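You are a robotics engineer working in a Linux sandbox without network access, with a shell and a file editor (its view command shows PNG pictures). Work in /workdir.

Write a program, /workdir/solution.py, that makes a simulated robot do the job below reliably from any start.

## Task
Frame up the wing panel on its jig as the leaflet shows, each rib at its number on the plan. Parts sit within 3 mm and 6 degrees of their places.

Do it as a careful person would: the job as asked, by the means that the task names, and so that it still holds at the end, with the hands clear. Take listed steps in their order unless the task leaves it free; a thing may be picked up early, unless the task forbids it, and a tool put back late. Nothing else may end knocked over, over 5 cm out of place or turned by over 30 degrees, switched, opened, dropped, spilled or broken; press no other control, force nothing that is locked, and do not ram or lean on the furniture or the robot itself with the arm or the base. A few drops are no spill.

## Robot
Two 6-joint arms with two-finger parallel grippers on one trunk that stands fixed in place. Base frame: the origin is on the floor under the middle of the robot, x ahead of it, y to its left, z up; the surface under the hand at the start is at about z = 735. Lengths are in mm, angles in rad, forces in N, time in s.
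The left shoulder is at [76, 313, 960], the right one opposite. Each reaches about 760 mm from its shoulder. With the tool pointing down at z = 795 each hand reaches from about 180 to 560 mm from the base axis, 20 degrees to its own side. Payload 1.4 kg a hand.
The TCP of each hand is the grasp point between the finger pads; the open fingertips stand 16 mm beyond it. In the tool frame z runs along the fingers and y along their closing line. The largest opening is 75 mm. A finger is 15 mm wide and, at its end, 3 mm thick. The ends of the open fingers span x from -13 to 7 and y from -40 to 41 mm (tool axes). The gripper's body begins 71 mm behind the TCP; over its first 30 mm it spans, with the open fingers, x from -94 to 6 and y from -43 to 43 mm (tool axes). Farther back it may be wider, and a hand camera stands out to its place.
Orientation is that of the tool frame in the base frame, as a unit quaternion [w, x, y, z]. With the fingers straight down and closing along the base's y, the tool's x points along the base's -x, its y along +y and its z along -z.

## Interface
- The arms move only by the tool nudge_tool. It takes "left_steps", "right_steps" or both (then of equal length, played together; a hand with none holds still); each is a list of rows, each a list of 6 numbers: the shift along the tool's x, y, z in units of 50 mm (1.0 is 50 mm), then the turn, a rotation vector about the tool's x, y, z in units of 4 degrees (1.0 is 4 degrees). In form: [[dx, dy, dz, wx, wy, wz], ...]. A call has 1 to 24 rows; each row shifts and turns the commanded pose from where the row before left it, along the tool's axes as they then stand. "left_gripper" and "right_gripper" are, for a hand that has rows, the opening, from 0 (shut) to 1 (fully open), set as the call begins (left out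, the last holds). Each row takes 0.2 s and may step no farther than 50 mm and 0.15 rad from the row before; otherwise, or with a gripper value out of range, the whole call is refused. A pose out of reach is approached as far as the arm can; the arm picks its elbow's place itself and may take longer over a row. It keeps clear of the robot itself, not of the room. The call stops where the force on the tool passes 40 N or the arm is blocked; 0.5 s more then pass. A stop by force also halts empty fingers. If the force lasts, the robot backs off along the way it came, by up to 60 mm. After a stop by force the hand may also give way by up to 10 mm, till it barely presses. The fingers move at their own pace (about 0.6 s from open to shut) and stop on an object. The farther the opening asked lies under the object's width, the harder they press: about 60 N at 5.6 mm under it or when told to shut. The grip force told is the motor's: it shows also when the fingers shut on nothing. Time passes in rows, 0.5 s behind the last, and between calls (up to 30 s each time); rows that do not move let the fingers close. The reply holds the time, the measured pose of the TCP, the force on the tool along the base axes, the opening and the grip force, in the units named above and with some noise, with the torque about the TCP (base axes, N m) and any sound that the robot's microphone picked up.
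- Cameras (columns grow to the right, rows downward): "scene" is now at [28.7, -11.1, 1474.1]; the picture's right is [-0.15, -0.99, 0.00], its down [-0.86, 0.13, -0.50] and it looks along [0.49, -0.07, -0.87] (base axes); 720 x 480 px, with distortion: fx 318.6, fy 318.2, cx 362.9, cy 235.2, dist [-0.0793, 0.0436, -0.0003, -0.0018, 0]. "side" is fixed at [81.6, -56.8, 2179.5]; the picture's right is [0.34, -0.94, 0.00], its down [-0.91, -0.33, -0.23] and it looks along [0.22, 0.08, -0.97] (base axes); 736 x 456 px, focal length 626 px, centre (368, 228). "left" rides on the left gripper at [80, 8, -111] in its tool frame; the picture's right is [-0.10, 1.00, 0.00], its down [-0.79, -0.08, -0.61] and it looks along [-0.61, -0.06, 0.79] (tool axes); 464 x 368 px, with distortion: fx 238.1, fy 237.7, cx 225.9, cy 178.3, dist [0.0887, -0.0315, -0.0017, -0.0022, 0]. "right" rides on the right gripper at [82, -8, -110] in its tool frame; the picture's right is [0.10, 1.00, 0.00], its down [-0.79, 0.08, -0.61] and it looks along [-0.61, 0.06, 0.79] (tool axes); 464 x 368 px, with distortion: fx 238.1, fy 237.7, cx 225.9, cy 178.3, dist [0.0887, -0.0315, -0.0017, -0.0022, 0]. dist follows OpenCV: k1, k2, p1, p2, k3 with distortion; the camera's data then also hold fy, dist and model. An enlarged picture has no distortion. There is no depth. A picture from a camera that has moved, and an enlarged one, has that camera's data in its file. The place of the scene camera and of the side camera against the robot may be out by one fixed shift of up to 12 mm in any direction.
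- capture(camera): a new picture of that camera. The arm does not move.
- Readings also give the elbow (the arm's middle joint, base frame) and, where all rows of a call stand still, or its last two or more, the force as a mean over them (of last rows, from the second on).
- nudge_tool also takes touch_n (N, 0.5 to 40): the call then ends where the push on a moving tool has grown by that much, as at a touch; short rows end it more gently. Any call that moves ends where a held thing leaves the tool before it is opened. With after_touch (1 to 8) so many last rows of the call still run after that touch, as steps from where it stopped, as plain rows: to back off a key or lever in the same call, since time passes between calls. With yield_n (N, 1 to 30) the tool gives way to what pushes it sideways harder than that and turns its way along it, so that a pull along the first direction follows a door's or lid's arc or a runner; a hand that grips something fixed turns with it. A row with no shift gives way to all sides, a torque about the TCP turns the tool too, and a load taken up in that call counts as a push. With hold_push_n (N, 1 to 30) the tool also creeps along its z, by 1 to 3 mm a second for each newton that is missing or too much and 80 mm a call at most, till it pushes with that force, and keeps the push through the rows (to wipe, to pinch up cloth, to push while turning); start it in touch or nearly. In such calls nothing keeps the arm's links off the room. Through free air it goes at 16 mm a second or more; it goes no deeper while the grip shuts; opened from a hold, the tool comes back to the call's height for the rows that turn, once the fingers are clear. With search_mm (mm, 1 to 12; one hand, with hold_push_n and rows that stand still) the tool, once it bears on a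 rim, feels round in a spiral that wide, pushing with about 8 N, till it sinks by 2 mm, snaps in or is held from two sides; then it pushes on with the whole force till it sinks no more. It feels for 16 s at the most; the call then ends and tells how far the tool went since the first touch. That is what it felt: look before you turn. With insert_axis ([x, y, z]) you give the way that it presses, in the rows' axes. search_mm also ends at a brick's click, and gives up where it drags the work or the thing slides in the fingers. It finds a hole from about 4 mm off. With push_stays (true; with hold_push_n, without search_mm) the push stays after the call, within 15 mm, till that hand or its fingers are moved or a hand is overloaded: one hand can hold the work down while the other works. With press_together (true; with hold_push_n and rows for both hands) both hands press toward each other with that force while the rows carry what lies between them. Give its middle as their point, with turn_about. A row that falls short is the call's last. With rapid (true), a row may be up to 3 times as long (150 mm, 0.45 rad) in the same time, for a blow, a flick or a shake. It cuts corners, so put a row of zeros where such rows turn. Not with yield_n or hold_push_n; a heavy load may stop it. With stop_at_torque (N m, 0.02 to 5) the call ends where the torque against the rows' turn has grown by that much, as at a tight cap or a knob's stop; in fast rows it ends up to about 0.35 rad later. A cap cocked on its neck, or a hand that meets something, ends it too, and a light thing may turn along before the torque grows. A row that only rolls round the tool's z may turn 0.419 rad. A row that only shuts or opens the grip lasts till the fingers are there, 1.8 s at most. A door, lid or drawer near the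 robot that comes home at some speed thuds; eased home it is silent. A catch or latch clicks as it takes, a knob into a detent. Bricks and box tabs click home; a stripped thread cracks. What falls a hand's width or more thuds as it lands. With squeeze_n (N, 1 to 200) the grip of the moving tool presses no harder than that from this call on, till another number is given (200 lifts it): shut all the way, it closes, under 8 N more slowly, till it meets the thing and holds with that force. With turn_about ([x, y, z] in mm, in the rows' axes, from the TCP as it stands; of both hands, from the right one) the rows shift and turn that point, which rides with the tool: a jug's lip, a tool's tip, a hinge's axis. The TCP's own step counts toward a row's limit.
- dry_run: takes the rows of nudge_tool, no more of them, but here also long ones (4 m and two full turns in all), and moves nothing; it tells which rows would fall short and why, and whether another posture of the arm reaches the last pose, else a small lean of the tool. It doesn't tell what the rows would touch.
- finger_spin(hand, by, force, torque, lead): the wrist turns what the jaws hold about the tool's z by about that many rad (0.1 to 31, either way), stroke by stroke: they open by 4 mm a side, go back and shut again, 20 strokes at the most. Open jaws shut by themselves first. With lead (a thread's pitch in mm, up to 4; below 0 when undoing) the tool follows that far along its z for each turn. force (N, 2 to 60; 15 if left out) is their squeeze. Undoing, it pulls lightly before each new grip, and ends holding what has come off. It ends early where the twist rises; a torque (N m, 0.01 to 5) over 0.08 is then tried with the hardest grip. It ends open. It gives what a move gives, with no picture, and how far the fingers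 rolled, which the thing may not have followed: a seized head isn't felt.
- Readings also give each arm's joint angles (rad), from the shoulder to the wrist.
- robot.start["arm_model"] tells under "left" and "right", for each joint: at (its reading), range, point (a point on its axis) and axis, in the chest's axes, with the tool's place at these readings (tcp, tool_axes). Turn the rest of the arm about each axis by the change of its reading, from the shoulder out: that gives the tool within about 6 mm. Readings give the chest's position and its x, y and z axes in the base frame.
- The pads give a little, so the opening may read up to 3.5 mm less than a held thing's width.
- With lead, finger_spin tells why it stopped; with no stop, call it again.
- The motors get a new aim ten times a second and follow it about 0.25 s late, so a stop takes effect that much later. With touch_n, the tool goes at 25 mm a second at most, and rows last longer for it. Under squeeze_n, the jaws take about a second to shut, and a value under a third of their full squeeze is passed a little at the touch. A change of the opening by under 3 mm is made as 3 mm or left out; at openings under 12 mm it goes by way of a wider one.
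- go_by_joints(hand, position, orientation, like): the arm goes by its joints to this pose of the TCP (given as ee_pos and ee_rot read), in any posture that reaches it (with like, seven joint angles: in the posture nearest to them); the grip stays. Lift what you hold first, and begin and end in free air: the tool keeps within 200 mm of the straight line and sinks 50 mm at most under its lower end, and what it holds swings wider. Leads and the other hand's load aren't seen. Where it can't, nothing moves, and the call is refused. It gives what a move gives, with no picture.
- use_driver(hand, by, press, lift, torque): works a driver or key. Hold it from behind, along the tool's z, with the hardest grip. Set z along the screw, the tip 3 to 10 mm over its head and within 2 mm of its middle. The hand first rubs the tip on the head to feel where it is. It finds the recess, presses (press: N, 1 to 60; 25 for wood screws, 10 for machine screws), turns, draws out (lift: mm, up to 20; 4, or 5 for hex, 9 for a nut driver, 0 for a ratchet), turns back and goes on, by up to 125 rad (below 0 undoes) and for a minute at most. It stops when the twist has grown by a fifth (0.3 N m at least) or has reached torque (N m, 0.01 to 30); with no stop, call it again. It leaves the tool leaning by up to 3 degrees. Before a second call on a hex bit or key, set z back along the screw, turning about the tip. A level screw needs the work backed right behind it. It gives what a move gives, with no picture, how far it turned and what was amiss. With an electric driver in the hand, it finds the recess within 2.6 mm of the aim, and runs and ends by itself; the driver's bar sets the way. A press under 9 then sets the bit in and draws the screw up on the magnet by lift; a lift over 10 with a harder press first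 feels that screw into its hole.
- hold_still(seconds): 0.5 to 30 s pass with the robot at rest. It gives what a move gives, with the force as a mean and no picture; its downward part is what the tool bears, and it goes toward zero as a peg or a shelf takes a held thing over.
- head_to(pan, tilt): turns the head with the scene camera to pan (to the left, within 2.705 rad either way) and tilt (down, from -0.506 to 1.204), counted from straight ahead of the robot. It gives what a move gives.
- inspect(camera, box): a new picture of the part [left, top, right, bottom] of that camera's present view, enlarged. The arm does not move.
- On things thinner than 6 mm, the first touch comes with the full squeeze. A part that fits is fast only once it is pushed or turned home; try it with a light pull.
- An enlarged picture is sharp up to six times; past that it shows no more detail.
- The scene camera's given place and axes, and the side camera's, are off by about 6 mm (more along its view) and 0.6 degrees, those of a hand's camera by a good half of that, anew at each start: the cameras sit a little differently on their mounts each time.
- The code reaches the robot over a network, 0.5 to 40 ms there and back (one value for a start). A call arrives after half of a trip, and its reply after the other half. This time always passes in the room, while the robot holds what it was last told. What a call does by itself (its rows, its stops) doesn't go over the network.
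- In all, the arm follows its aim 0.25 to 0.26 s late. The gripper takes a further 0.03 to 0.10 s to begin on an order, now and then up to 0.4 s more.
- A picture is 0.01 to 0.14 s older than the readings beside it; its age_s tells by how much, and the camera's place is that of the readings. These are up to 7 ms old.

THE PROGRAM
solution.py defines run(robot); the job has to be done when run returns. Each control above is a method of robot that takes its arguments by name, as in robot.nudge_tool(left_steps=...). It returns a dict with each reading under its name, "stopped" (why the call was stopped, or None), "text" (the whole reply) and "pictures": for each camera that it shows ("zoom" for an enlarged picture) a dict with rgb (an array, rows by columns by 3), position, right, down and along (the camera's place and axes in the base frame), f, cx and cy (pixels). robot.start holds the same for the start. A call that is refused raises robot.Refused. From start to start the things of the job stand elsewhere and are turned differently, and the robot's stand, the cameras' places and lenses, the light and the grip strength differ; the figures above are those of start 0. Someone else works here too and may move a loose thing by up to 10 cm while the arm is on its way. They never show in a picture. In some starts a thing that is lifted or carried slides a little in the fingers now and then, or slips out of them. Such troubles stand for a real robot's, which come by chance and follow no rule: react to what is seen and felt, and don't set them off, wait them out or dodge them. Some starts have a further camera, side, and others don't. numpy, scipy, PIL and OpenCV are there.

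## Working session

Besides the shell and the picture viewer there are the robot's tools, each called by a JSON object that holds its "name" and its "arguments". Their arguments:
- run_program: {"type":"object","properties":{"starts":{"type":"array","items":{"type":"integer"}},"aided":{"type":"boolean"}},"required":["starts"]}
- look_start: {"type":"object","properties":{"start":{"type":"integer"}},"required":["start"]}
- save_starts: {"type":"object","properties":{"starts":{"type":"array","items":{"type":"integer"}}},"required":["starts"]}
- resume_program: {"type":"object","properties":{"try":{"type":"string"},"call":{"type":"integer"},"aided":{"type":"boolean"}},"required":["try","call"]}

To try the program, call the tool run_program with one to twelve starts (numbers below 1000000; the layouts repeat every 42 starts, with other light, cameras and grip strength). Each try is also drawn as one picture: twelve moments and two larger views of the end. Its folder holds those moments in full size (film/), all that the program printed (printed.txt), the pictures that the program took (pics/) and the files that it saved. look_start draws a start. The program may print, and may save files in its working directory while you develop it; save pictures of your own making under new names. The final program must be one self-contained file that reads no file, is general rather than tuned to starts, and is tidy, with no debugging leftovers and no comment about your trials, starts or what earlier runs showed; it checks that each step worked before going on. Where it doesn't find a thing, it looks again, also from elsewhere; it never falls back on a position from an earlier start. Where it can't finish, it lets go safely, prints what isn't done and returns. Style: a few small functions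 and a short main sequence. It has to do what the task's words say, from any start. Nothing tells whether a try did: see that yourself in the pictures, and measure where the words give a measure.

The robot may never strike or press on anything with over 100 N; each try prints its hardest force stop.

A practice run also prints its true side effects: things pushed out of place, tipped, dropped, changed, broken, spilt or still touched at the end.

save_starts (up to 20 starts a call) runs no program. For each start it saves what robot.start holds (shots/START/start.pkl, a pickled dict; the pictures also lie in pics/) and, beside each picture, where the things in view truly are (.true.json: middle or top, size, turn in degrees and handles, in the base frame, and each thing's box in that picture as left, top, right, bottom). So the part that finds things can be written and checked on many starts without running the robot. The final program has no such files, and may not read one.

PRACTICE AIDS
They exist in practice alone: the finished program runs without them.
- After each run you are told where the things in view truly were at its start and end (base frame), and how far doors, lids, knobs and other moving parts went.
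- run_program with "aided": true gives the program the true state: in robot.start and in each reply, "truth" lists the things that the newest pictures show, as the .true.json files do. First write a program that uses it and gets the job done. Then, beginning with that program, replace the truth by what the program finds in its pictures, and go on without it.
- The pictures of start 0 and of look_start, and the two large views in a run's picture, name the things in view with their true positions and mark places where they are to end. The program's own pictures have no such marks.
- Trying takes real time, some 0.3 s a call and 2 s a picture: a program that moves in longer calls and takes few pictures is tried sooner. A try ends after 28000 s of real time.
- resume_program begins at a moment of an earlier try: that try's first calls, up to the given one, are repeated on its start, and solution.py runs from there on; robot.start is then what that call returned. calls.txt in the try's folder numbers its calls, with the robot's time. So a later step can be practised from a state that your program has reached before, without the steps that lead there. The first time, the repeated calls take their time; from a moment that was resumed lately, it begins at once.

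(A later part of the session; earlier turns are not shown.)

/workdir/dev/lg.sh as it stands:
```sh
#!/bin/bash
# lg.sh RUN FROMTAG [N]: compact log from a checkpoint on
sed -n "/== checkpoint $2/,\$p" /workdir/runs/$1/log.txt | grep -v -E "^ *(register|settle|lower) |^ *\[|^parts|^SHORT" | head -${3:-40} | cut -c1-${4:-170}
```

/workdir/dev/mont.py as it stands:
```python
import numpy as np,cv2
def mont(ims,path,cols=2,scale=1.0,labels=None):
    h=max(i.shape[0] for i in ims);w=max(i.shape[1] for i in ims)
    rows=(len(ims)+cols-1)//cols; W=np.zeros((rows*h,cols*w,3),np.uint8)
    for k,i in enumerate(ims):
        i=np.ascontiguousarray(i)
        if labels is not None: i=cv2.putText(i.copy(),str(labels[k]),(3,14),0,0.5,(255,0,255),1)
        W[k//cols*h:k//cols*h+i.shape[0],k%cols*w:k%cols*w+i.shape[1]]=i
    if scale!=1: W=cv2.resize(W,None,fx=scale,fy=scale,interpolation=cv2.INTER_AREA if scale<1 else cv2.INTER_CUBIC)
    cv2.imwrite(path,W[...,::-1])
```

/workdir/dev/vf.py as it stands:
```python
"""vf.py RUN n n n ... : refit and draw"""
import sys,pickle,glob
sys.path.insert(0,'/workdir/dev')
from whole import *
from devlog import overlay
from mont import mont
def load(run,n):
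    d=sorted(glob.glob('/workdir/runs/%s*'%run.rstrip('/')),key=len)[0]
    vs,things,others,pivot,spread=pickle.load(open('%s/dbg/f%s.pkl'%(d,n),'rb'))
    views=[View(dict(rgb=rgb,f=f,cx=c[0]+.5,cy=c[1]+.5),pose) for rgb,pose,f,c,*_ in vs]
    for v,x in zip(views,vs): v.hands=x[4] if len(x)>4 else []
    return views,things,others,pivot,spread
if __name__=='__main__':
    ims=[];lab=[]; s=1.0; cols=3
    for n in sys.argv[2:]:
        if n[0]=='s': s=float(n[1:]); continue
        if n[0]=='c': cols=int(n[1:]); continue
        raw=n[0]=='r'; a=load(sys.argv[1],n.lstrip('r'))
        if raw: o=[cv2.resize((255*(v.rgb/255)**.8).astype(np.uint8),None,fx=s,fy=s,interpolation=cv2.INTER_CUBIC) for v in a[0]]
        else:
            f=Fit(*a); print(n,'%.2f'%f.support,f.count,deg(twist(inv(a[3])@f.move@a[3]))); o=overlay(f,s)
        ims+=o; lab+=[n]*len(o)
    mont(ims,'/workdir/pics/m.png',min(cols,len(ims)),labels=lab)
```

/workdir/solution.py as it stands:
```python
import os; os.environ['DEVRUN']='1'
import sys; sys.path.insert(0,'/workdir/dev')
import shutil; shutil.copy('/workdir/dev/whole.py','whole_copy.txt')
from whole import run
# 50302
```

```bash
cd /workdir; cat src/d_arm.py src/e_bench.py
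```

```text
from c_vision import *
# ---------------------------------------------------------------- the arms

JOINTS = [0, 1, 3, 4, 5, 6]
FRICTION = np.array([6, 18, 12, 11, 12, 9]) * 1e-3   # how far each joint trails its command
JIG_TOP, FULL_OPENING = 763.0, 75.0
FINGERTIPS = np.array([1.5, 0, 16])
TRAVEL_Z = 85.0
DOWN = frame(turn=np.pi * Y)


class Trouble(Exception):
    """A step did not work."""


def tool_pose(position, yaw=0.0, pitch=0.0, roll=0.0):
    """Fingers down, the camera behind them when facing yaw; with pitch they point ahead, with roll to the right."""
    return frame(position, yaw * DEG * Z) @ frame(turn=-roll * DEG * X) @ frame(turn=-pitch * DEG * Y) @ DOWN


class Arm:
    """One arm. Poses are true ones in the jig's frame; q is what the joints read."""

    def __init__(self, robot, side):
        self.robot, self.side, self.sign = robot, side, 1 if side == "left" else -1
        model, chest = robot.start["arm_model"][side], np.array(robot.start["chest position"])
        self.at, self.range = (np.array(model[k])[JOINTS] for k in ("at", "range"))
        self.range[2, 0] = 0.4    # the elbow stays clear of its straight position
        self.points, self.axes = np.array(model["point"])[JOINTS] + chest, unit(np.array(model["axis"])[JOINTS])
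        self.home = from_axes(model["tcp"] + chest, model["tool_axes"])
        self.base, self.errors, self.local = np.eye(4), np.zeros(12), np.eye(4)
        self.mate, self.held, self.grip = None, None, np.eye(4)
        self.way, self.ahead, self.runs = np.ones(6), FRICTION, 0
        self.read(robot.start)
        self.aim = self.q
        self.command = self.chain(self.q)[0]
        self.mount = inv(self.command) @ camera_pose(robot.start["pictures"][side])

    def read(self, reply):
        """Takes the joint readings, sharpened by the reading of the tool's pose."""
        told = frame(reply[self.side + "_ee_pos"], Rotation.from_quat(np.roll(reply[self.side + "_ee_rot"], -1)).as_rotvec())
        q, weight = np.array(reply[self.side + "_joint angles"])[JOINTS], np.repeat((0.01, 1), 3)
        pose, points, axes = self.chain(q)
        slope = np.c_[np.cross(axes, pose[:3, 3] - points), axes] * weight
        self.q = q + np.linalg.solve(slope @ slope.T + np.eye(6), slope @ (gap(pose, told) * weight))
        self.told, self.width, self.reply = told, reply[self.side + "_width"], reply

    def take_in(self, reply):
        self.read(reply)
        self.mate.read(reply)

    def within_range(self, q, margin):
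        return np.clip(q, self.range[:, 0] + margin, self.range[:, 1] - margin)

    def chain(self, q):
        """The tool's pose as the robot reckons it, and the points and axes of the joints."""
        pose, points, axes = np.eye(4), np.zeros((6, 3)), np.zeros((6, 3))
        for j in range(6):
            points[j], axes[j] = carry(pose, self.points[j]), pose[:3, :3] @ self.axes[j]
            link = frame(turn=self.axes[j] * (q[j] - self.at[j]))
            link[:3, 3] = self.points[j] - link[:3, :3] @ self.points[j]
            pose = pose @ link
        return pose @ self.home, points, axes

    def true_angles(self, q, errors):
        """Each joint has an offset, and the shoulder and elbow sag with the arm's reach."""
        sag = np.array([0, np.sin(q[1]), np.sin(q[1] + q[2] - 0.24), 0, 0, 0])
        return q + errors[:6] + errors[6:] * sag

    def pose(self, q=None):
        return self.local @ self.base @ self.chain(self.true_angles(self.q if q is None else q, self.errors))[0]

    def solve(self, goal, q, margin=0.04):
        """Joint readings for a pose, starting from q, and how far they miss it (mm)."""
        weight = np.array([1, 1, 1, 150, 150, 150])
        goal = inv(self.local @ self.base) @ goal
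        last = np.inf
        for _ in range(60):
            pose, points, axes = self.chain(self.true_angles(q, self.errors))
            miss = gap(pose, goal) * weight
            if norm(miss) < 0.01 or abs(last - norm(miss)) < 0.003 * norm(miss):
                break
            last = norm(miss)
            slope = np.c_[np.cross(axes, pose[:3, 3] - points), axes].T * weight[:, None]
            step = np.linalg.solve(slope.T @ slope + np.eye(6) * 5 * last, slope.T @ miss)
            q = self.within_range(q + step / max(1, 2 * np.abs(step).max()), margin)
        return q, norm(miss)

    def reach(self, goal):
        """Joint readings for a pose, or None where it is out of reach."""
        x, y, _ = carry(inv(self.base), goal[:3, 3]) - self.points[0]
        if norm(carry(inv(self.base) @ goal, (-44, 0, -240))[:2] - self.points[0, :2]) > 590:
            return None
        roll = self.yaw(goal) - np.arctan2(y, x)
        guess = np.array([-self.sign * np.arctan2(y, x), 0.8, 1.4, 0.9, 1.57, self.sign * np.clip(roll, -2, 2)])
        q, miss = self.solve(goal, guess, margin=0.1)
        return q if miss < 0.2 else None

    def yaw(self, pose):
        """The turn of the tool about the vertical, on the branch that the wrist can reach."""
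        turn = (pose @ DOWN)[:2, :2]
        x, y, _ = carry(inv(self.base), pose[:3, 3]) - self.points[0]
        outward = np.arctan2(y, x)
        return outward + (np.arctan2(turn[1, 0] - turn[0, 1], np.trace(turn)) - outward + np.pi) % (2 * np.pi) - np.pi

    def send(self, path, opening=None, **options):
        """Commands these joint angles, row by row. Raises Trouble when the arm was stopped."""
        poses = []
        for q in self.within_range(path, 0.005):
            before = poses[-1] if poses else self.command
            step = gap(before, self.chain(q)[0])
            count = int(max(norm(step[:3]) / 42, norm(step[3:]) / 0.13)) + 1
            poses += [self.chain(self.aim + (q - self.aim) * (k + 1) / count)[0] for k in range(count)]
            self.aim = q
        if opening is not None:
            options[self.side + "_gripper"] = float(np.clip(opening / FULL_OPENING, 0, 1))
        for first in range(0, len(poses), 24):
            rows = []
            for pose in poses[first:first + 24]:
                rows.append((twist(inv(self.command) @ pose) / ([50] * 3 + [4 * DEG] * 3)).tolist())
                self.command = pose
            self.take_in(self.robot.nudge_tool(**{self.side + "_steps": rows}, **options))
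            why = self.reply["stopped"] or "out of reach" in self.reply["text"] and "fell short"
            if why:
                note('SHORT', [line for line in self.reply['text'].split('\n') if 'reach' in line or 'stop' in line].__repr__())  #DEV
                self.restart()
                self.mate.restart()
                raise Trouble(f"the {self.side} arm {why}")

    def restart(self):
        """After a move that was cut short, makes the place where the arm stands its command."""
        here = {key: self.reply[f"{self.side}_{name}"]
                for key, name in (("position", "ee_pos"), ("orientation", "ee_rot"), ("like", "joint angles"))}
        self.aim, self.command, self.runs = self.q, self.told, 0
        with suppress(self.robot.Refused):
            self.take_in(self.robot.go_by_joints(hand=self.side, **here))

    def line(self, start, goal, q, step=30.0):
        """Joint readings along the straight way between two poses."""
        ends = []
        for pose in (start, goal):
            yaw = self.yaw(pose)
            ends.append(np.r_[twist(pose @ DOWN @ frame(turn=-yaw * Z)), yaw])
        change = ends[1] - ends[0]
        count, path = int(max(norm(change[:3]) / step, norm(change[3:]) / 0.11)) + 1, []
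        for k in range(count):
            at = ends[0] + change * (k + 1) / count
            q = self.solve(frame(at[:3], at[3:6]) @ frame(turn=at[6] * Z) @ DOWN, q)[0]
            path.append(q)
        return path

    def lead(self, path):
        """Commands that make the joints follow a path in spite of their friction."""
        commands, before, ahead = [], self.q, self.aim - self.q
        for q in path:
            ahead = np.clip(ahead + 8 * (q - before), -FRICTION, FRICTION)
            commands.append(q + ahead)
            before = q
        return commands

    def go(self, *goals, step=30.0, opening=None):
        """Moves in straight lines through the poses."""
        path, start = [self.q], self.pose()
        if norm(gap(start, goals[-1])[:3]) > 60:
            self.runs = 0
        for goal in goals:
            path += self.line(start, goal, path[-1], step)
            start = goal
        commands = self.lead(path[1:])
        self.send(commands + commands[-1:] * 2, opening)

    def travel(self, goal, opening=None):
        """Goes up, across and down to a pose."""
        start = self.pose()
        height = max(TRAVEL_Z, min(start[2, 3], goal[2, 3]))
        self.go(*(frame(max(height - p[2, 3], 0) * Z) @ p for p in (start, goal)), goal, opening=opening)

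    def park(self, out=460.0, up=240.0):
        """Goes aside, clear of the mat."""
        self.travel(self.base @ tool_pose((250, self.sign * out, JIG_TOP + up), self.sign * 20))
        self.local = np.eye(4)

    def settle(self, goal, tolerance=np.inf):
        """Comes to a nearby pose with a slow run-up from above, so that every joint stops on a known side of its play.

        The joints stick and slip, so it tries again till the fingertips, or the foot of what they hold, are close enough.
        """
        q, miss = self.solve(goal, self.q)
        if miss > 1:
            raise Trouble(f"the {self.side} arm cannot reach that pose")
        way = np.ones(6)
        way[1:4] = np.sign(self.solve(frame(-2 * Z) @ goal, q)[0] - q + 1e-9)[1:4]
        if not self.runs or (way != self.way).any():
            self.way, self.ahead, self.runs = way, way * FRICTION, 0
        points, weight = (carry(self.grip, self.held.foot), (1, 1, 0.3)) if self.held else ([FINGERTIPS], (0.7, 0.7, 1))
        for attempt in range(16):
            self.send([q + self.ahead - 3.6 * way * FRICTION * left for left in np.r_[1, 1, np.linspace(1, 0, 7), 0]])
            self.runs += 1
            self.ahead = np.clip(self.ahead + max(0.8 / self.runs, 0.25) * (q - self.q), -3 * FRICTION, 3 * FRICTION)
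            error = norm((carry(self.pose(), points) - carry(goal, points)) * weight, axis=1).max()
            if error < tolerance * (1 + attempt / 16):
                break
        note('      settle', attempt + 1, error, deg(gap(goal, self.pose())))  #DEV
        if error > 3 * tolerance + 4:
            raise Trouble(f"the {self.side} arm does not come to its pose")

    def lower(self, start, depth, **options):
        """Goes straight down from the pose it has settled at."""
        ahead = self.aim - self.q
        path = self.line(start, frame(-depth * Z) @ start, self.q, step=2.5)
        self.send([q + ahead for q in path + path[-1:]], **options)
        note('      lower', deg(gap(frame(-depth * Z) @ start, self.pose())), self.reply[self.side + '_contact_force'])  #DEV

    def lift(self, height):
        self.go(frame(height * Z) @ self.pose(), step=5)

    def fingers(self, opening):
        self.send([self.aim] * 4, opening)

    def holds(self):
        """Whether the part that it took is still between the fingers."""
        return self.held is not None and 0.7 * self.held.width - 1.5 < self.width < 1.2 * self.held.width + 6

    def let_go(self):
        self.fingers(1.2 * self.width + 20)
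        self.held = None
        self.lift(25)

    def look(self, points=None):
        """A view of these points from the hand's camera."""
        return View(enlarged(self.robot, self.side, self.pose() @ self.mount, points), self.pose() @ self.mount)

    def find_fingertips(self, background):
        """Corrects the camera's place on the hand by where it sees the open fingertips."""
        tips = fingertip_shape(self.width)
        view = self.look(padded(carry(self.pose(), tips.corners), 12))
        fit = Fit([view], [(tips, self.pose())], background, self.pose(), [4, 3, 4, 0.05, 0.05, 0.05])
        note('fingertips', fit.support, twist(inv(self.pose()) @ fit.move @ self.pose()), fit=fit)  #DEV
        if fit.support < 0.5:
            raise Trouble(f"the {self.side} fingertips are not seen")
        self.mount = inv(fit.move @ self.pose()) @ view.pose

    def calibrate(self, sightings, base, mount):
        """Fits the joints' errors, the base's place and the camera's turn to (q, camera pose) pairs."""
        self.local = np.eye(4)
        spread = np.r_[[0.06] * 6, [0.02] * 6, 8, 8, 4, 0.002, 0.002, 0.015, 0.008, 0.008, 0.008]

        def adopt(state):
            x = state * spread
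            turn = frame(FINGERTIPS, x[18:]) @ frame(-FINGERTIPS)
            self.errors, self.base, self.mount = x[:12], frame(x[12:15], x[15:18]) @ base, turn @ mount
            misses = [gap(self.pose(q) @ self.mount, seen) * (1, 1, 1, 200, 200, 200) for q, seen in sightings]
            return np.r_[np.ravel(misses), state]

        left = adopt(least_squares(adopt, np.zeros(len(spread)), loss="soft_l1", f_scale=2.0).x)
        if len(sightings) > 5: note('calibrated', self.errors * 1000, left[-9:], '\n', left[:-21].reshape(-1, 6))  #DEV


from d_arm import *
# ---------------------------------------------------------------- the kit and the bench

CALIBRATION_POSES = [((-20, 100, 130), 0, 0, 0), ((-20, 120, 60), -70, 15, 0), ((0, 150, 60), 10, 25, 0),
                     ((-50, 40, 70), -20, 0, 15), ((10, 10, 60), -45, 25, -15), ((-40, 150, 70), 40, -10, 0),
                     ((-60, 60, 50), -100, 10, 0)]


class Part:
    """A part that is long along its own x and is taken by its two sides.

    place: where it belongs. grasp: where the fingertips go, in its own frame. entry: how far above its place
    it first meets something. floor: how low the fingertips may go there. pose: where it was last seen.
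    home: where it was first taken from.
    """

    def __init__(self, name, shape, place, grasp, entry, floor=0.0):
        self.name, self.shape, self.place, self.grasp = name, shape, place, np.array(grasp, float)
        self.entry, self.floor, self.pose, self.home, self.done = entry, floor, None, None, False
        low, high = shape.corners.min(0), shape.corners.max(0)
        (self.length, self.width, self.height), self.middle = high - low, (low + high) / 2
        self.foot = shape.corners[shape.corners[:, 2] < 0.1]
        self.long, self.reversible = self.length > 300, name == "top spar"
        self.opening = min(1.2 * self.width + 19, FULL_OPENING)

    def off(self, pose, goal):
        """The largest distance of its foot from the goal: sideways, and in height."""
        error = carry(pose, self.foot) - carry(goal, self.foot)
        return np.abs(error[:, :2]).max(), np.abs(error[:, 2]).max()

    def stretch(self, pose, start, end):
        """Its corners, with the ends cut off at these places along it."""
        return carry(pose, np.clip(self.shape.corners, (start, -np.inf, -np.inf), (end, np.inf, np.inf)))


def kit():
    """The parts in the leaflet's order."""
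    def spanwise(x, y, yaw, z=0.0, slope=0.0):
        return frame((x, y, z), yaw * DEG * Z) @ frame(turn=slope * Y)

    return [
        Part("leading edge", strip_shape(192.2, 4.5, 0.049, (9.3, 17.45), (6.7, 12.6)),
             spanwise(leading(6) - 4.5, 5.8, -87.18), (0, 0, 3), 12.4),
        Part("trailing edge", strip_shape(193.06, 10.94, -0.105, (7.15, 2), (7.15, 2)),
             spanwise(trailing(6) + 10.95, 5.3, -96.03), (0, 0, -2), 7),
        Part("spar web", web_shape(), spanwise(SPAR_X, 9.9, -90), (-14, 0, 4), 12.4),
        *(Part(f"rib W{k + 1}", rib_shape(k), frame((SPAR_X, station(k), 0)), (14, 0, rib_height(k) - 9), web_height(station(k)))
          for k in range(9)),
        Part("top spar", Shape().plate(box(-3, 3, 0, 6, 0.75), 0, -186, 186, SPRUCE),
             spanwise(SPAR_X, 11.7, -90, web_height(11.7), 0.0202), (-21, 0, 0.5), 6),
        Part("tip block", tip_shape(), frame((-17.93, -173.05, 0)), (0, -23.5, 7.5), 17.5, floor=17)]


def over_jig(pose):
    return (np.abs(pose[:2, 3]) < (107, 235)).all()


def greenness(view):
    toned = tones(cv2.blur(view.rgb, (3, 3)))
    return ((toned[..., 2] > 0.22) & (toned[..., 2] + toned[..., 1] > 0.05)).astype(np.uint8)


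def mat_outline(view):
    """The outline in the picture of the largest green surface."""
    green = cv2.morphologyEx(greenness(view), cv2.MORPH_OPEN, np.ones((3, 3), np.uint8))
    joined = cv2.morphologyEx(green, cv2.MORPH_CLOSE, np.ones((15, 15), np.uint8))
    hulls = [cv2.convexHull(c)[:, 0] for c in cv2.findContours(joined, cv2.RETR_EXTERNAL, cv2.CHAIN_APPROX_SIMPLE)[0]]
    if not hulls or max(map(cv2.contourArea, hulls)) < 0.05 * green.size:
        raise Trouble("the green mat is not in view")
    return max(hulls, key=cv2.contourArea)


def mat_shape(view):
    outline = cv2.approxPolyDP(mat_outline(view), 2, True)[:, 0]
    return Shape().plate(view.on_plane(outline, MAT_Z)[:, :2], 2, MAT_Z - 2, MAT_Z - 0.5, MAT)


def patches(view, known):
    """Outlines of the bright things that lie on the mat and are none of the known ones, the largest first."""
    mat = cv2.fillPoly(np.zeros(view.size[::-1], np.uint8), [mat_outline(view)], 1) * (render(view, known) < 0)
    mat = cv2.erode(mat, np.ones((3, 3), np.uint8)) > 0
    toned = tones(view.rgb)
    light, warm, green = np.moveaxis(toned - np.median(toned[mat & (toned[..., 2] > 0.22)], 0), -1, 0)
    bright = mat & (green < -0.22) & (warm + np.maximum(light, 0) > 0.56)
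    outlines = cv2.findContours(bright.astype(np.uint8), cv2.RETR_EXTERNAL, cv2.CHAIN_APPROX_NONE)[0]
    return sorted((o[:, 0].astype(np.float32) for o in outlines if len(o) > 50), key=cv2.contourArea, reverse=True)


def lie(view, outline, height):
    """The length of an outline on the plane at this height, and its two poses there."""
    middle, sides, turn = cv2.minAreaRect(view.on_plane(outline, height)[:, :2].astype(np.float32))
    turn += 90 * (sides[1] > sides[0])
    return max(sides), [frame((*middle, height), (turn + flip) * DEG * Z) for flip in (0, 180)]


class Bench:
    """What is known of the jig, the parts and the two arms, in the jig's frame."""

    def __init__(self, robot):
        self.robot, self.jig, self.parts = robot, jig_shape(), kit()
        self.arms = left, right = Arm(robot, "left"), Arm(robot, "right")
        left.mate, right.mate = right, left
        self.eye = left.base = right.base = frame(-JIG_TOP * Z)    # eye: what corrects the head camera's told pose
        self.head, self.mat, self.known = np.eye(4), None, False

    def built(self):
        """The jig and the parts that are in place."""
        return [(self.jig, np.eye(4))] + [(p.shape, p.pose) for p in self.parts if p.done]

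    def around(self, but=None):
        """The mat and the loose parts."""
        return [(self.mat, np.eye(4))] + self.loose(but)

    def loose(self, but=None):
        return [(p.shape, p.pose) for p in self.parts if not p.done and p.pose is not None and p is not but]

    def hands(self):
        return [(hand_shape(arm.width), arm.pose()) for arm in self.arms]

    def head_view(self, points=None):
        picture = enlarged(self.robot, "scene", self.eye @ self.head, points)
        self.head = camera_pose(picture)
        view = View(picture, self.eye @ self.head)
        view.hands = self.hands()
        return view

    def survey(self):
        """Finds the jig and the loose parts with the head's camera."""
        for arm in self.arms:
            arm.park()
        whole = self.head_view()
        view = self.head_view(padded(whole.on_plane(mat_outline(whole), MAT_Z), 20))
        self.mat = mat_shape(view)
        self.find_jig(view)
        view.pose = self.eye @ self.head
        self.mat = mat_shape(view)
        low, high = self.mat.corners.min(0), self.mat.corners.max(0)
        tiles = [self.head_view(padded(low + (high - low) * (x, y, 1), 130))
                 for x in (0.25, 0.8) for y in (0.125, 0.375, 0.625, 0.875)]
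        self.confirm_parts(tiles)
        self.find_parts(view, tiles)

    def find_jig(self, overview):
        """Moves the frame of all that is known to where the jig now stands."""
        outlines = patches(overview, [])
        if not outlines:
            raise Trouble("nothing is seen on the mat")
        view = self.head_view(padded(overview.on_plane(outlines[0], 0), 15))
        view.hands = []
        spread = [6, 6, 0.01, 0.01, 0.01, 1.5] if self.known else [6, 6, 12, 1, 1, 1.5]
        guesses = [pose @ frame(turn=np.pi / 2 * Z) for pose in lie(overview, outlines[0], 0)[1]] + [np.eye(4)] * self.known
        fits = [track([view], moved(guess, self.built()), [(self.mat, frame(-30 * Z))], guess, spread, 0.2) for guess in guesses]
        fit, guess = max(zip(fits, guesses), key=lambda pair: pair[0].support)
        note('jig', [f.support for f in fits], twist(fit.move @ guess), fit=fit)  #DEV
        if fit.support < 0.4:
            raise Trouble("the jig is not found")
        change = inv(fit.move @ guess)
        level = frame(turn=np.arctan2(change[1, 0], change[0, 0]) * Z)
        level[:3, 3] = carry(change, view.pose[:3, 3]) - carry(level, view.pose[:3, 3])
        self.eye, self.known = change @ self.eye, True
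        for arm in self.arms:
            arm.base = level @ arm.base
        for part in self.parts:
            part.home = part.home if part.home is None else level @ part.home

    def confirm_parts(self, views):
        """Keeps the loose parts that lie about where they were last seen or where they belong, and forgets the others."""
        for part in self.parts:
            if not part.done and part.pose is not None:
                others, poses = self.built() + self.around(part), (part.pose, part.place)
                fits = [Fit(views, [(part.shape, pose)], others, pose @ frame(part.middle), [3, 3, 2, 2, 1, 1]) for pose in poses]
                fit, pose = max(zip(fits, poses), key=lambda pair: pair[0].support)
                note('confirm', part.name, [f.support for f in fits], deg(twist(fit.move @ pose)), fit=fit)  #DEV
                part.pose = fit.move @ pose if fit.support > (0.55 if over_jig(pose) else 0.75) else None

    def find_parts(self, overview, views):
        """Tries each missing part on each outline of about its length, and pairs them off by how well they fit."""
        wanted, outlines = [p for p in self.parts if p.pose is None], patches(overview, self.built() + self.loose())
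        support, poses, others = np.zeros((len(wanted), len(outlines))), {}, self.built() + self.around()
        for (i, part), (j, outline) in itertools.product(enumerate(wanted), enumerate(outlines)):
            for rest in (MAT_Z, RAIL_Z)[:1 + part.long]:
                length, guesses = lie(overview, outline, rest + part.height / 2)
                guesses = [guess for guess in guesses if not part.reversible or guess[:3, 0] @ part.place[:3, 0] > 0]
                for guess in guesses if -9 < length - part.length < 18 else []:
                    pose = guess @ frame(-part.middle)
                    fit = Fit(views, [(part.shape, pose)], others, guess, [4, 4, 0.7, 0.2, 0.2, 400 / part.length])
                    if fit.support > support[i, j]:
                        support[i, j], poses[i, j] = fit.support, fit.move @ pose
        note('parts\n', support)  #DEV
        for i, j in zip(*linear_sum_assignment(-support)):
            if support[i, j] > 0.45:
                wanted[i].pose = poses[i, j]
                note(wanted[i].name, support[i, j], deg(twist(poses[i, j])))  #DEV

    def stands(self, part):
        """Poses on free mat for a part, with room for the fingers; those between the arms come first."""
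        for arm in self.arms:
            if not arm.held:
                arm.park()
        view = self.head_view(self.mat.corners)
        cells = np.dstack(np.mgrid[180:700:2, -560:560:2, 0:1][..., 0])
        spots = carry(self.arms[0].base, cells) * (1, 1, 0) + MAT_Z * Z
        free = cv2.remap(greenness(view), view.project(spots).astype(np.float32), None, cv2.INTER_NEAREST)
        room = cv2.erode(2 * cv2.distanceTransform(free, cv2.DIST_L2, 5), np.ones((1, int(part.length - part.width) // 2)))
        spare = room - 0.75 * part.width - 13
        cost = np.where(spare > 0, norm(cells - (300, 0, 0), axis=2) - 25 * np.minimum(spare, 8), np.inf)
        while cost.min() < np.inf:
            spot = spots[np.unravel_index(cost.argmin(), cost.shape)]
            cost[norm(spots - spot, axis=2) < 50] = np.inf
            for yaw in (90, -90):
                yield frame(spot, yaw * DEG * Z) @ frame(-part.middle * (1, 1, 0))

    def hand_view(self, arm, points, things, others, shift, turn):
        """A hand's view of these points. It and that hand's pose are corrected by things whose places are known."""
        view = arm.look(points)
        view.hands = self.hands()
        fit = track([view], things, others, view.pose, [shift] * 3 + [turn] * 3, 0.55)
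        note('   register', fit.support, fit.count, deg(twist(inv(view.pose) @ inv(fit.move) @ view.pose)), fit=fit)  #DEV
        if fit.support < 0.35:
            raise Trouble(f"the {arm.side} hand does not see what it should")
        view.pose, arm.local = inv(fit.move) @ view.pose, inv(fit.move) @ arm.local
        view.hands = self.hands()
        return view

    def calibrate(self, arm):
        """Learns where the fingertips and the hand's camera truly are, from views of the jig."""
        sightings, base, background = [], arm.base, [(self.mat, np.eye(4))]
        for (x, y, z), yaw, pitch, roll in CALIBRATION_POSES:
            goal = tool_pose((x, arm.sign * y, z), arm.sign * yaw, pitch, arm.sign * roll)
            if arm.reach(goal) is None:
                continue
            arm.go(goal, opening=FULL_OPENING)
            arm.settle(goal)
            if not sightings:
                arm.find_fingertips(self.built() + background)
                mount = arm.mount
            view = self.hand_view(arm, None, self.built(), background, *((12, 3) if len(sightings) < 2 else (4, 1)))
            sightings.append((arm.q, view.pose))
            arm.calibrate(sightings, base, mount)
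        arm.park()

    def locate(self, part, arm):
        """Measures a loose part from the hand above it."""
        view = self.hand_view(arm, None, self.built() + self.loose(), [(self.mat, np.eye(4))], 3, 0.6)
        pivot = part.pose @ frame(part.grasp)
        fit = track([view], [(part.shape, part.pose)], self.built() + self.around(part), pivot, [2, 2, 0.3, 0.2, 0.1, 1])
        note('  locate', fit.support, fit.count, deg(twist(inv(pivot) @ fit.move @ pivot)), 'doubt', deg(fit.doubt), fit=fit)  #DEV
        if fit.support < 0.45:
            raise Trouble(f"the {part.name} is not where it was")
        part.pose = fit.move @ part.pose

    def close_up(self, hand, part, pose, start, end):
        """A hand's view of a stretch of a part and of its place."""
        points = padded(np.r_[part.stretch(pose, start, end), part.stretch(part.place, start, end)], 20)
        return self.hand_view(hand, points, self.built(), self.around(part) + [(part.shape, pose)], 2.5, 0.5)

    def sight(self, part, arm, viewpoints, spread, enough=0.6):
        """Measures a part over the jig from the hand that brought it, and from the other one at its viewpoints."""
        def expected():
            return arm.pose() @ arm.grip if arm.held else part.pose

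        helper = arm.mate
        tips, camera = carry(inv(expected()), [arm.pose()[:3, 3], (arm.pose() @ arm.mount)[:3, 3]])[:, 0]
        views = [self.close_up(arm, part, expected(), *sorted((tips, camera)))]
        pose = expected()
        for viewpoint in sorted(viewpoints, key=lambda viewpoint: norm(viewpoint - helper.pose())):
            if norm(viewpoint - helper.pose()) > 15:
                with suppress(Trouble):
                    helper.travel(viewpoint, opening=FULL_OPENING)
            along = np.clip(carry(inv(pose), viewpoint[:3, 3])[0], -130, 130) if part.long else part.middle[0]
            views.append(self.close_up(helper, part, pose, along - 80, along + 80))
            views[-1].pose = pose @ inv(expected()) @ views[-1].pose    # the holding arm creeps meanwhile
        pivot = pose @ frame((tips, *part.middle[1:]))
        fit = track(views, [(part.shape, pose)], self.built() + self.around(part), pivot, spread, enough)
        note('  sight', part.name, fit.support, fit.count, 'moved', deg(twist(inv(pivot) @ fit.move @ pivot)), 'doubt', deg(fit.doubt), fit=fit)  #DEV
        if fit.support < 0.38:
            raise Trouble(f"the {part.name} is not where it should be")
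        part.pose = fit.move @ pose
        if arm.held:
            arm.grip = arm.grip @ inv(pose) @ part.pose
        note('  at', deg(gap(part.place, part.pose)), truth=True)  #DEV
```

```bash
cd /workdir; cat src/f_job.py
```

```text
from e_bench import *
# ---------------------------------------------------------------- planning a move

RELAY_COST = 55


def grips(part, rough):
    """Ways to hold a part, as its pose in the tool's frame, each with a cost that grows with the tool's lean.

    Rough ones are only good for fetching it.
    """
    shifts, skews, pitches, rolls = (0,), (0,), (5, 15, 25, 33), (0,)
    if part.long:
        shifts, rolls = (0, 45, -45, 90, -90), range(-36, 37, 6)
    elif part.width < 10:
        rolls = range(-20, 21, 5)
    elif rough:
        skews, pitches = (0, 20, -20, 30, -30), (5, 15, 25, 33, 42)
    for shift, skew, yaw, pitch, roll in itertools.product(shifts, skews, (0, 180), pitches, rolls):
        tips = part.grasp + shift * X - part.width / 4 * abs(np.sin(roll * DEG)) * Z
        yield (abs(shift) / 4 + abs(skew) + (pitch - 5) / 2 + 3 * abs(roll),
               inv(tool_pose(tips, yaw + skew, pitch, roll) @ frame(-FINGERTIPS)))


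def gripped(part, grip):
    """The grip once the fingers have shut: they centre a part, and square a narrow one."""
    pivot = carry(grip, (carry(inv(grip), FINGERTIPS)[0], *part.middle[1:]))
    turn = np.cross(grip[:3, 1], Y * np.sign(grip[1, 1]))
    turn = unit(turn) * np.arcsin(norm(turn)) * (part.width < 10)
    return frame(pivot * (1, 0, 1), turn) @ frame(-pivot) @ grip


def effort(arm, tool):
    """The cost of a tool pose: a stretched arm is less exact, and one that reaches across nears the trunk and the other arm."""
    x, y, _ = carry(inv(arm.base), tool[:3, 3]) - arm.points[0]
    across, camera_inside = -arm.sign * y, -arm.sign * tool[1, 0] > 0.5
    return (0.7 * max(np.hypot(x, y) - 480, 0) + 0.1 * max(across - 313, 0)
            + 3 * max(np.arctan2(across, x) / DEG - 62, 0) + 10 * camera_inside)


def can_hold(bench, arm, grip, pose):
    """Whether the arm reaches a part at this pose with some room to spare, also for its camera, and can lift it."""
    tool = pose @ inv(grip)
    outward = unit((tool[:3, 3] - carry(arm.base, arm.points[0])) * (1, 1, 0))
    if any(arm.reach(frame(6 * outward + up * Z) @ tool) is None for up in (30, 0)):
        return False
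    edges = np.concatenate([carry(at, shape.edges[:, :3]) for shape, at in bench.built() + bench.loose()])
    return norm(edges - (tool @ arm.mount)[:3, 3], axis=1).min() > 29


def viewpoint(helper, taken, points, yaws, backs):
    """A pose from which the free hand's camera sees one of these points, well clear of the room taken by the other hand."""
    hand = hand_shape(FULL_OPENING).corners
    for point, back, pitch, yaw in itertools.product(points, backs, (25, 32), yaws):
        goal = tool_pose((*point[:2], 70), -helper.sign * yaw)
        goal = tool_pose(carry(goal, back * X), -helper.sign * yaw, pitch)
        apart = (helper.sign * carry(goal, hand)[:, 1]).min() - (helper.sign * taken[:, 1]).max()
        if apart > 35 and helper.reach(goal) is not None:
            return [goal]
    return []


def viewpoints(helper, part, grip):
    """Where the free hand looks at a part's place from: its side, and for a long one also its end."""
    taken = carry(part.place @ inv(grip), hand_shape(part.opening).corners)
    if not part.long:
        return viewpoint(helper, taken, [carry(part.place, part.grasp)], (80, 60), range(150, 331, 20))
    points = [carry(part.place, -helper.sign * out * X) for out in (160, 190, 220, 250)]
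    return viewpoint(helper, taken, points, (15, 35), (40, 70, 100)) + viewpoint(helper, taken, points, (90, 75, 60), (40, 70))


def best_move(bench, part, start, goal, limit, whim):
    """The cheapest (cost, arm, grip) under a limit that takes a part from one pose to another.

    The cost is infinite if there is none. Whim blurs the costs, so that a new try goes another way.
    """
    final = goal is part.place
    moves = [(lean + 0.3 * effort(arm, start @ inv(grip)) + (1 if final else 0.3) * effort(arm, goal @ inv(grip))
              + whim * RANDOM.random(), arm, grip) for lean, grip in grips(part, not final) for arm in bench.arms]
    for cost, arm, grip in sorted((move for move in moves if move[0] < limit), key=lambda move: move[0]):
        shut = gripped(part, grip)
        if can_hold(bench, arm, grip, start) and can_hold(bench, arm, shut, goal):
            if not final or len(viewpoints(arm.mate, part, shut)) > part.long:
                return cost, arm, grip
    return np.inf, None, None


def plan(bench, part, whim):
    """The arm, grip and goal of a part's next move: to its place, or to a stand from where it can be taken there."""
    best = *best_move(bench, part, part.pose, part.place, np.inf, whim), part.place
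    if best[0] > RELAY_COST + 10 and not part.long:
        for count, stand in zip(range(40), bench.stands(part)):
            if count > 20 and best[1] is not None:
                break
            onward = RELAY_COST + best_move(bench, part, stand, part.place, best[0] - RELAY_COST, 0)[0]
            cost, arm, grip = best_move(bench, part, part.pose, stand, best[0] - onward, whim) if onward < best[0] else (np.inf,) * 3
            if cost + onward < best[0]:
                best = cost + onward, arm, grip, stand
    if best[1] is None:
        raise Trouble(f"the {part.name} is out of reach")
    note('plan', part.name, best[0], best[1].side, deg(twist(inv(best[2]) @ DOWN)), deg(twist(best[3])))  #DEV
    return best[1:]


# ---------------------------------------------------------------- picking and placing


def shortfall(tool, width, floor):
    """How far above this pose the tool has to stay to keep its fingertips off the floor."""
    return max(floor - carry(tool, fingertip_shape(width).corners)[:, 2].min(), 0)


def pick(bench, part, arm, grip):
    """Looks at a part from just above it, takes it and lifts it."""
    def above(height):
        tool = part.pose @ inv(grip)
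        return frame((height + shortfall(tool, part.opening, part.floor if over_jig(tool) else MAT_Z)) * Z) @ tool

    clear = part.height - part.grasp[2] + 12
    arm.travel(above(clear), opening=part.opening)
    arm.settle(above(clear))
    bench.locate(part, arm)
    arm.go(above(8), step=8)
    arm.settle(above(0), 1.1)
    part.home = part.pose if part.home is None else part.home
    arm.held, arm.grip = part, gripped(part, inv(arm.pose()) @ part.pose)
    try:
        arm.fingers(0)
    except Trouble:    # one finger may touch first, and hard enough to stop the arm
        arm.fingers(0)
    note('  closed', arm.width, arm.reply[arm.side + '_finger_force'], deg(twist(inv(grip) @ inv(arm.pose()) @ part.pose)))  #DEV
    if not arm.holds():
        raise Trouble(f"the {part.name} is not between the fingers")
    arm.grip = gripped(part, inv(arm.pose()) @ part.pose)
    arm.lift(25)


def set_down(part, arm, stand):
    """Stands a held part somewhere else than in its place."""
    hover = frame(8 * Z) @ stand @ inv(arm.grip)
    arm.travel(frame(10 * Z) @ hover)
    arm.settle(hover, tolerance=2)
    arm.lower(hover, 10)
    part.pose = stand
    arm.let_go()


def insert(bench, part, arm, posts, first):
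    """Lines a held part up just above its place and lowers it. Returns the drop that the fingers leave it."""
    def above(height):
        return frame(height * Z) @ part.place @ inv(arm.grip)

    hover = max(part.entry + 2.5, shortfall(above(0), arm.width, part.floor) + 1.5)
    if first:
        arm.travel(above(hover + 16))
    arm.settle(above(hover + (12 if first else 4)), 2.5)
    bench.sight(part, arm, posts, *(([3, 1, 3, 6 if part.long else 2, 2, 1], 1) if first else ([1, 1, 1, 2, 1, 0.5],)))
    drop = shortfall(above(0), arm.width, part.floor)
    hover = max(part.entry + 2.5, drop + 1.5)
    arm.settle(above(hover), 0.6)
    arm.lower(above(hover), hover - drop + (4 if drop < 3 else 1))
    bench.sight(part, arm, posts, [1.5, 1, 2, 1.5, 1.5, 0.5])
    aside, height = part.off(part.pose, frame(drop * Z) @ part.place)
    note('  down off', aside, height, 'rest', drop)  #DEV
    if aside > (1.3 if drop > 5 else 2.5) or height > 3.5:
        raise Trouble(f"the {part.name} has not gone in")
    return drop


def place(bench, part, arm):
    """Puts a held part in its place, lets go once it is down, and checks how it sits."""
    posts = viewpoints(arm.mate, part, arm.grip) or [arm.mate.pose()]
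    for tries_left in range(4, -1, -1):
        try:
            drop = insert(bench, part, arm, posts, first=not over_jig(arm.pose()) or tries_left % 4 == 0)
            break
        except Trouble as trouble:
            note('  RETRY', trouble)  #DEV
            if not tries_left or not arm.holds():
                raise
            arm.lift(part.entry + 3)
    arm.let_go()
    bench.sight(part, arm, posts, [1, 1, 1 + drop, 1.5, 1, 0.5])
    part.done = max(part.off(part.pose, part.place)) < 2.5
    note('PLACED', part.name, part.done, *part.off(part.pose, part.place))  #DEV


def move(bench, part, whim):
    """Takes a part to its place, or to a stand on the way there."""
    if part.pose is None:
        raise Trouble(f"the {part.name} is not found")
    arm, grip, goal = plan(bench, part, whim)
    arm.mate.park(400, 130)
    arm.local = np.eye(4)
    pick(bench, part, arm, grip)
    if goal is part.place:
        place(bench, part, arm)
    else:
        set_down(part, arm, goal)


def spare_stand(bench, part, arm):
    """Where a held part can wait: on free mat, on its rails, or, for the web, on the plan beside its place."""
    if part.name == "spar web":
        return frame((28, -3, 0)) @ part.place
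    stands = [] if part.long else itertools.islice(bench.stands(part), 30)
    return next((stand for stand in stands if can_hold(bench, arm, arm.grip, stand)), part.home)


def empty_hands(bench):
    """Puts down whatever a hand still holds after a step that did not work."""
    for arm in bench.arms:
        arm.restart()
        if arm.holds():
            arm.lift(25)
            set_down(arm.held, arm, spare_stand(bench, arm.held, arm))
        elif arm.held:
            arm.let_go()


def build(bench, part):
    """Tries till a part is in its place; after any trouble it starts over with empty hands and a new look."""
    troubles, unsure = 0, part.pose is None
    for _ in range(7):
        try:
            if unsure:
                empty_hands(bench)
                bench.survey()
            unsure = False
            move(bench, part, whim=6 * troubles)
        except (Trouble, bench.robot.Refused) as trouble:
            print(f"{part.name}: {trouble}")
            troubles, unsure = troubles + 1, True
        if part.done:
            return
    raise Trouble(f"the {part.name} is not in its place")


def run(robot):
    robot = spy(robot)  #DEV
    bench = Bench(robot)
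    robot.head_to(pan=0.0, tilt=1.05)
    bench.survey()
    for arm in bench.arms:
        bench.calibrate(arm)
    finish(bench)


def finish(bench):
    for part in bench.parts:
        if not part.done:
            checkpoint(bench, part.name)  #DEV
            try:
                build(bench, part)
            except Trouble as trouble:
                print(trouble)
                with suppress(Trouble):
                    empty_hands(bench)
    for arm in bench.arms:
        arm.park()
```

```bash
cd /workdir; cat dev/mk.sh; cat dev/devlog.py; cat dev/t15.py; ls runs | tail -20; ls runs/030_start3 runs/030_start3/dbg | head -80; nproc; free -g
```

```text
#!/bin/bash
# makes solution.py one file from src/, with the log lines kept (dev) or dropped (final)
cd /workdir
python3 - "$@" <<'P'
import sys,glob,re
mode=sys.argv[1] if len(sys.argv)>1 else 'dev'
out=''
for f in sorted(glob.glob('src/[a-z]_*.py')):
    for l in open(f):
        if re.match(r'from [a-z]_\w+ import \*',l): continue
        if '#DEV' in l and mode=='final': continue
        out+=l
if mode!='final': out="import sys; sys.path.insert(0,'/workdir/dev')\n"+out
if mode=='resume': out+="\n\ndef run(robot):\n    finish(resume(robot,'/workdir/runs/%s/dbg/%s.pkl'))\n"%(sys.argv[2],sys.argv[3])
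if mode=='extra': out+='\n\n'+open(sys.argv[2]).read()
if mode=='final': open('solution.py','w').write(out)
else:
    open('dev/whole.py','w').write(out)
    open('solution.py','w').write("import os; os.environ['DEVRUN']='1'\nimport sys; sys.path.insert(0,'/workdir/dev')\nimport shutil; shutil.copy('/workdir/dev/whole.py','whole_copy.txt')\nfrom whole import run\n# %d\n"%(hash(out)%100000))
P
import numpy as np, cv2, os, pickle, time, builtins
np.set_printoptions(precision=2,suppress=True,linewidth=220)
N=[0]; T0=time.time(); SAVE=[bool(os.environ.get('DEVRUN'))]; LOG=[None]
def log(*a):
    if not SAVE[0]: return builtins.print(*a)
    if LOG[0] is None: LOG[0]=open('log.txt','w')
    builtins.print(*a,file=LOG[0],flush=True)
def print(*a):
    if SAVE[0]: log('PRINT',*a)
    builtins.print(*[str(x)[:110] for x in a],flush=True)
def deg(t): return np.array(t)*[1,1,1,57.3,57.3,57.3]
def overlay(fit,s=1.5,gamma=.8):
    out=[];k=0
    for v,r in getattr(fit,'used',[]):
        im=cv2.resize((255*(v.rgb/255)**gamma).astype(np.uint8),None,fx=s,fy=s,interpolation=cv2.INTER_CUBIC)
        for p,b,w in zip(v.project(r[:,:3]),fit.belief[k:k+len(r)],r[:,6]):
            cv2.circle(im,tuple(np.round(((p+.5)*s-.5)*16).astype(int)),12,((0,160,0) if w>.5 else (0,200,255)) if b>.5 else (255,0,0),-1,cv2.LINE_AA,4)
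        k+=len(r); out.append(im)
    return out
CUR=[None]; SEEN={}
def note(*a,fit=None,truth=False):
    tag=''
    if truth and CUR[0] in SEEN and 'wing jig' in SEEN: tag='true '+str(SEEN[CUR[0]]-SEEN['wing jig']*[1,1,0,0,0]-[0,0,763,0,0])
    if fit is not None:
        N[0]+=1; tag='[f%d]'%N[0]
        if SAVE[0]:
            os.makedirs('dbg',exist_ok=True)
            pickle.dump(getattr(fit,'args',None),open('dbg/f%d.pkl'%N[0],'wb'))
    log(*[('%.2f'%x if isinstance(x,(float,np.floating)) else np.array(x) if isinstance(x,list) else x) for x in a],tag)
def checkpoint(bench,tag):
    r=bench.robot
    CUR[0]={'leading edge':'leading edge strip','trailing edge':'trailing edge strip','spar web':'slotted spar web','tip block':'wing tip block'}.get(tag,tag.replace('rib W','rib'))
    if not SAVE[0]: return
    os.makedirs('dbg',exist_ok=True)
    for o in [bench,*bench.arms]: o.robot=None
    pickle.dump((bench,r.start),open('dbg/%s.pkl'%tag.replace(' ','_'),'wb'))
    for o in [bench,*bench.arms]: o.robot=r
    log('== checkpoint',tag,'calls',r._n,'robot time',max(a.reply['time'] for a in bench.arms),'real %.0f cpu %.0f'%(time.time()-T0,time.process_time()))
class spy:
    def __init__(s,robot,start=None):
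        s._r=robot; s.start=start or robot.start; s.Refused=robot.Refused; s._seen=SEEN; s._n=0
    def __getattr__(s,k):
        f=getattr(s._r,k)
        def call(**a):
            s._n+=1
            try: r=f(**a)
            except s.Refused as e: log('        REFUSED',k,e); raise
            for t in r.get('truth') or []:
                key=t['name'] if t['name']!='numbered rib' else 'rib%d'%(1+round((152-max(t['size']))/7))
                v=np.array(t['centre']+[t['yaw'],t['tilt']]); o=s._seen.get(key); s._seen[key]=v
                if o is not None:
                    d=v-o; d[3]=(d[3]+180)%360-180
                    if np.abs(d).max()>1.5 and key not in ('green project board',CUR[0]): log('        TRUTH',key,v,'change',d)
            if r.get('stopped'): log('        STOPPED call',s._n,r['stopped'])
            if 'sound' in r['text'].lower() or 'heard' in r['text'].lower(): log('        SOUND',[l for l in r['text'].split('\n') if 'sound' in l.lower() or 'heard' in l.lower()])
            return r
        return call
def resume(robot,path):
    bench,start=pickle.load(open(path,'rb'))
    r=spy(robot,start)
    for o in [bench,*bench.arms]: o.robot=r
    return bench
from vf import *
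import devlog, whole, time
bench,start=pickle.load(open('../runs/024_start0/dbg/leading_edge.pkl','rb'))
whole.note=lambda *a,**k:None
im=cv2.imread('../runs/025_start0/film/08_589s.png')[...,::-1]; print(im.shape)
s=start['pictures']['scene']; print({k:v for k,v in s.items() if k!='rgb'})
K=np.array([[s['f'],0,s['cx']],[0,s['f'],s['cy']],[0,0,1]])
if im.shape[1]!=720: im=cv2.copyMakeBorder(cv2.resize(im,(720,450)),15,15,0,0,0)
im=cv2.undistort(np.ascontiguousarray(im),K,np.array(s['dist']))
view=View(dict(rgb=im,f=s['f'],cx=s['cx'],cy=s['cy']),bench.eye@bench.head)
bench.head_view=lambda p:view
for a in bench.arms: a.park=lambda *a:None
out=cv2.resize(im,None,fx=2,fy=2)
for part in (kit()[3],kit()[-1]):
    t=time.time(); S=list(itertools.islice(bench.stands(part),8)); print(time.time()-t)
    for p in S[::2]:
        print(deg(twist(p@frame(part.middle))))
        cv2.polylines(out,[cv2.convexHull(np.round(view.project(carry(p,part.shape.corners))*2).astype(np.int32))],True,(255,0,0) if part.width<10 else (0,0,255))
g=cv2.resize(greenness(view)*255,None,fx=2,fy=2)
cv2.imwrite('../pics/m.png',np.r_[out[300:700,250:1200,::-1],np.dstack([g]*3)[300:700,250:1200]])
029_start17
029_start18
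029_start19
029_start3
029_start4
029_start6
029_start7
029_start9
030_start10
030_start13
030_start15
030_start16
030_start17
030_start18
030_start19
030_start3
030_start4
030_start6
030_start7
030_start9
runs/030_start3:
calls.txt
dbg
film
film.png
log.txt
pics
printed.txt
solution.py
whole_copy.txt

runs/030_start3/dbg:
f1.pkl
f10.pkl
f100.pkl
f101.pkl
f102.pkl
f103.pkl
f104.pkl
f105.pkl
f106.pkl
f107.pkl
f108.pkl
f109.pkl
f11.pkl
f110.pkl
f111.pkl
f112.pkl
f113.pkl
f114.pkl
f115.pkl
f116.pkl
f117.pkl
f118.pkl
f119.pkl
f12.pkl
f120.pkl
f121.pkl
f122.pkl
f123.pkl
f124.pkl
f125.pkl
f126.pkl
f127.pkl
f128.pkl
f129.pkl
f13.pkl
f130.pkl
f131.pkl
f132.pkl
f133.pkl
f134.pkl
f135.pkl
f136.pkl
f137.pkl
f138.pkl
f139.pkl
f14.pkl
f140.pkl
f141.pkl
f142.pkl
f143.pkl
f144.pkl
f145.pkl
f146.pkl
f147.pkl
f148.pkl
f149.pkl
f15.pkl
f150.pkl
f151.pkl
f152.pkl
f153.pkl
f154.pkl
f155.pkl
f156.pkl
f157.pkl
f158.pkl
f159.pkl
f16.pkl
2
               total        used        free      shared  buff/cache   available
Mem:               3           0           3           0           0           3
Swap:              0           0           0
```

```bash
cd /workdir; dev/lg.sh runs/030_start3 tip_block 60 | cut -c1-220; ls runs/030_start3/pics | tail -30
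```

```text
683_zoom.json
683_zoom.png
684_zoom.json
684_zoom.png
687_zoom.json
687_zoom.png
692_zoom.json
692_zoom.png
693_zoom.json
693_zoom.png
694_zoom.json
694_zoom.png
695_zoom.json
695_zoom.png
696_zoom.json
696_zoom.png
697_zoom.json
697_zoom.png
698_zoom.json
698_zoom.png
699_zoom.json
699_zoom.png
700_zoom.json
700_zoom.png
701_zoom.json
701_zoom.png
702_zoom.json
702_zoom.png
705_zoom.json
705_zoom.pngsed: can't read /workdir/runs/runs/030_start3/log.txt: No such file or directory
```

```bash
cd /workdir; cat dev/lg.sh; dev/lg.sh 030_start3 tip_block 40 | cut -c1-220; grep -n "inspect" runs/030_start3/calls.txt | awk 'NR>0' | sed -n '/^53[0-9]/,/^55/p' | cut -c1-200 | head -20; cat dev/vf.py
```

```text
#!/bin/bash
# lg.sh RUN FROMTAG [N]: compact log from a checkpoint on
sed -n "/== checkpoint $2/,\$p" /workdir/runs/$1/log.txt | grep -v -E "^ *(register|settle|lower) |^ *\[|^parts|^SHORT" | head -${3:-40} | cut -c1-${4:-170}
530:530 1170.9 s inspect
532:532 1174.8 s inspect
535:535 1179.2 s inspect
536:536 1179.6 s inspect
538:538 1183.4 s inspect
541:541 1194.6 s inspect
546:546 1199.4 s inspect
547:547 1199.5 s inspect
548:548 1199.6 s inspect
549:549 1201.5 s inspect
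550:550 1201.6 s inspect
"""vf.py RUN n n n ... : refit and draw"""
import sys,pickle,glob
sys.path.insert(0,'/workdir/dev')
from whole import *
from devlog import overlay
from mont import mont
def load(run,n):
    d=sorted(glob.glob('/workdir/runs/%s*'%run.rstrip('/')),key=len)[0]
    vs,things,others,pivot,spread=pickle.load(open('%s/dbg/f%s.pkl'%(d,n),'rb'))
    views=[View(dict(rgb=rgb,f=f,cx=c[0]+.5,cy=c[1]+.5),pose) for rgb,pose,f,c,*_ in vs]
    for v,x in zip(views,vs): v.hands=x[4] if len(x)>4 else []
    return views,things,others,pivot,spread
if __name__=='__main__':
    ims=[];lab=[]; s=1.0; cols=3
    for n in sys.argv[2:]:
        if n[0]=='s': s=float(n[1:]); continue
        if n[0]=='c': cols=int(n[1:]); continue
        raw=n[0]=='r'; a=load(sys.argv[1],n.lstrip('r'))
        if raw: o=[cv2.resize((255*(v.rgb/255)**.8).astype(np.uint8),None,fx=s,fy=s,interpolation=cv2.INTER_CUBIC) for v in a[0]]
        else:
            f=Fit(*a); print(n,'%.2f'%f.support,f.count,deg(twist(inv(a[3])@f.move@a[3]))); o=overlay(f,s)
        ims+=o; lab+=[n]*len(o)
    mont(ims,'/workdir/pics/m.png',min(cols,len(ims)),labels=lab)
```

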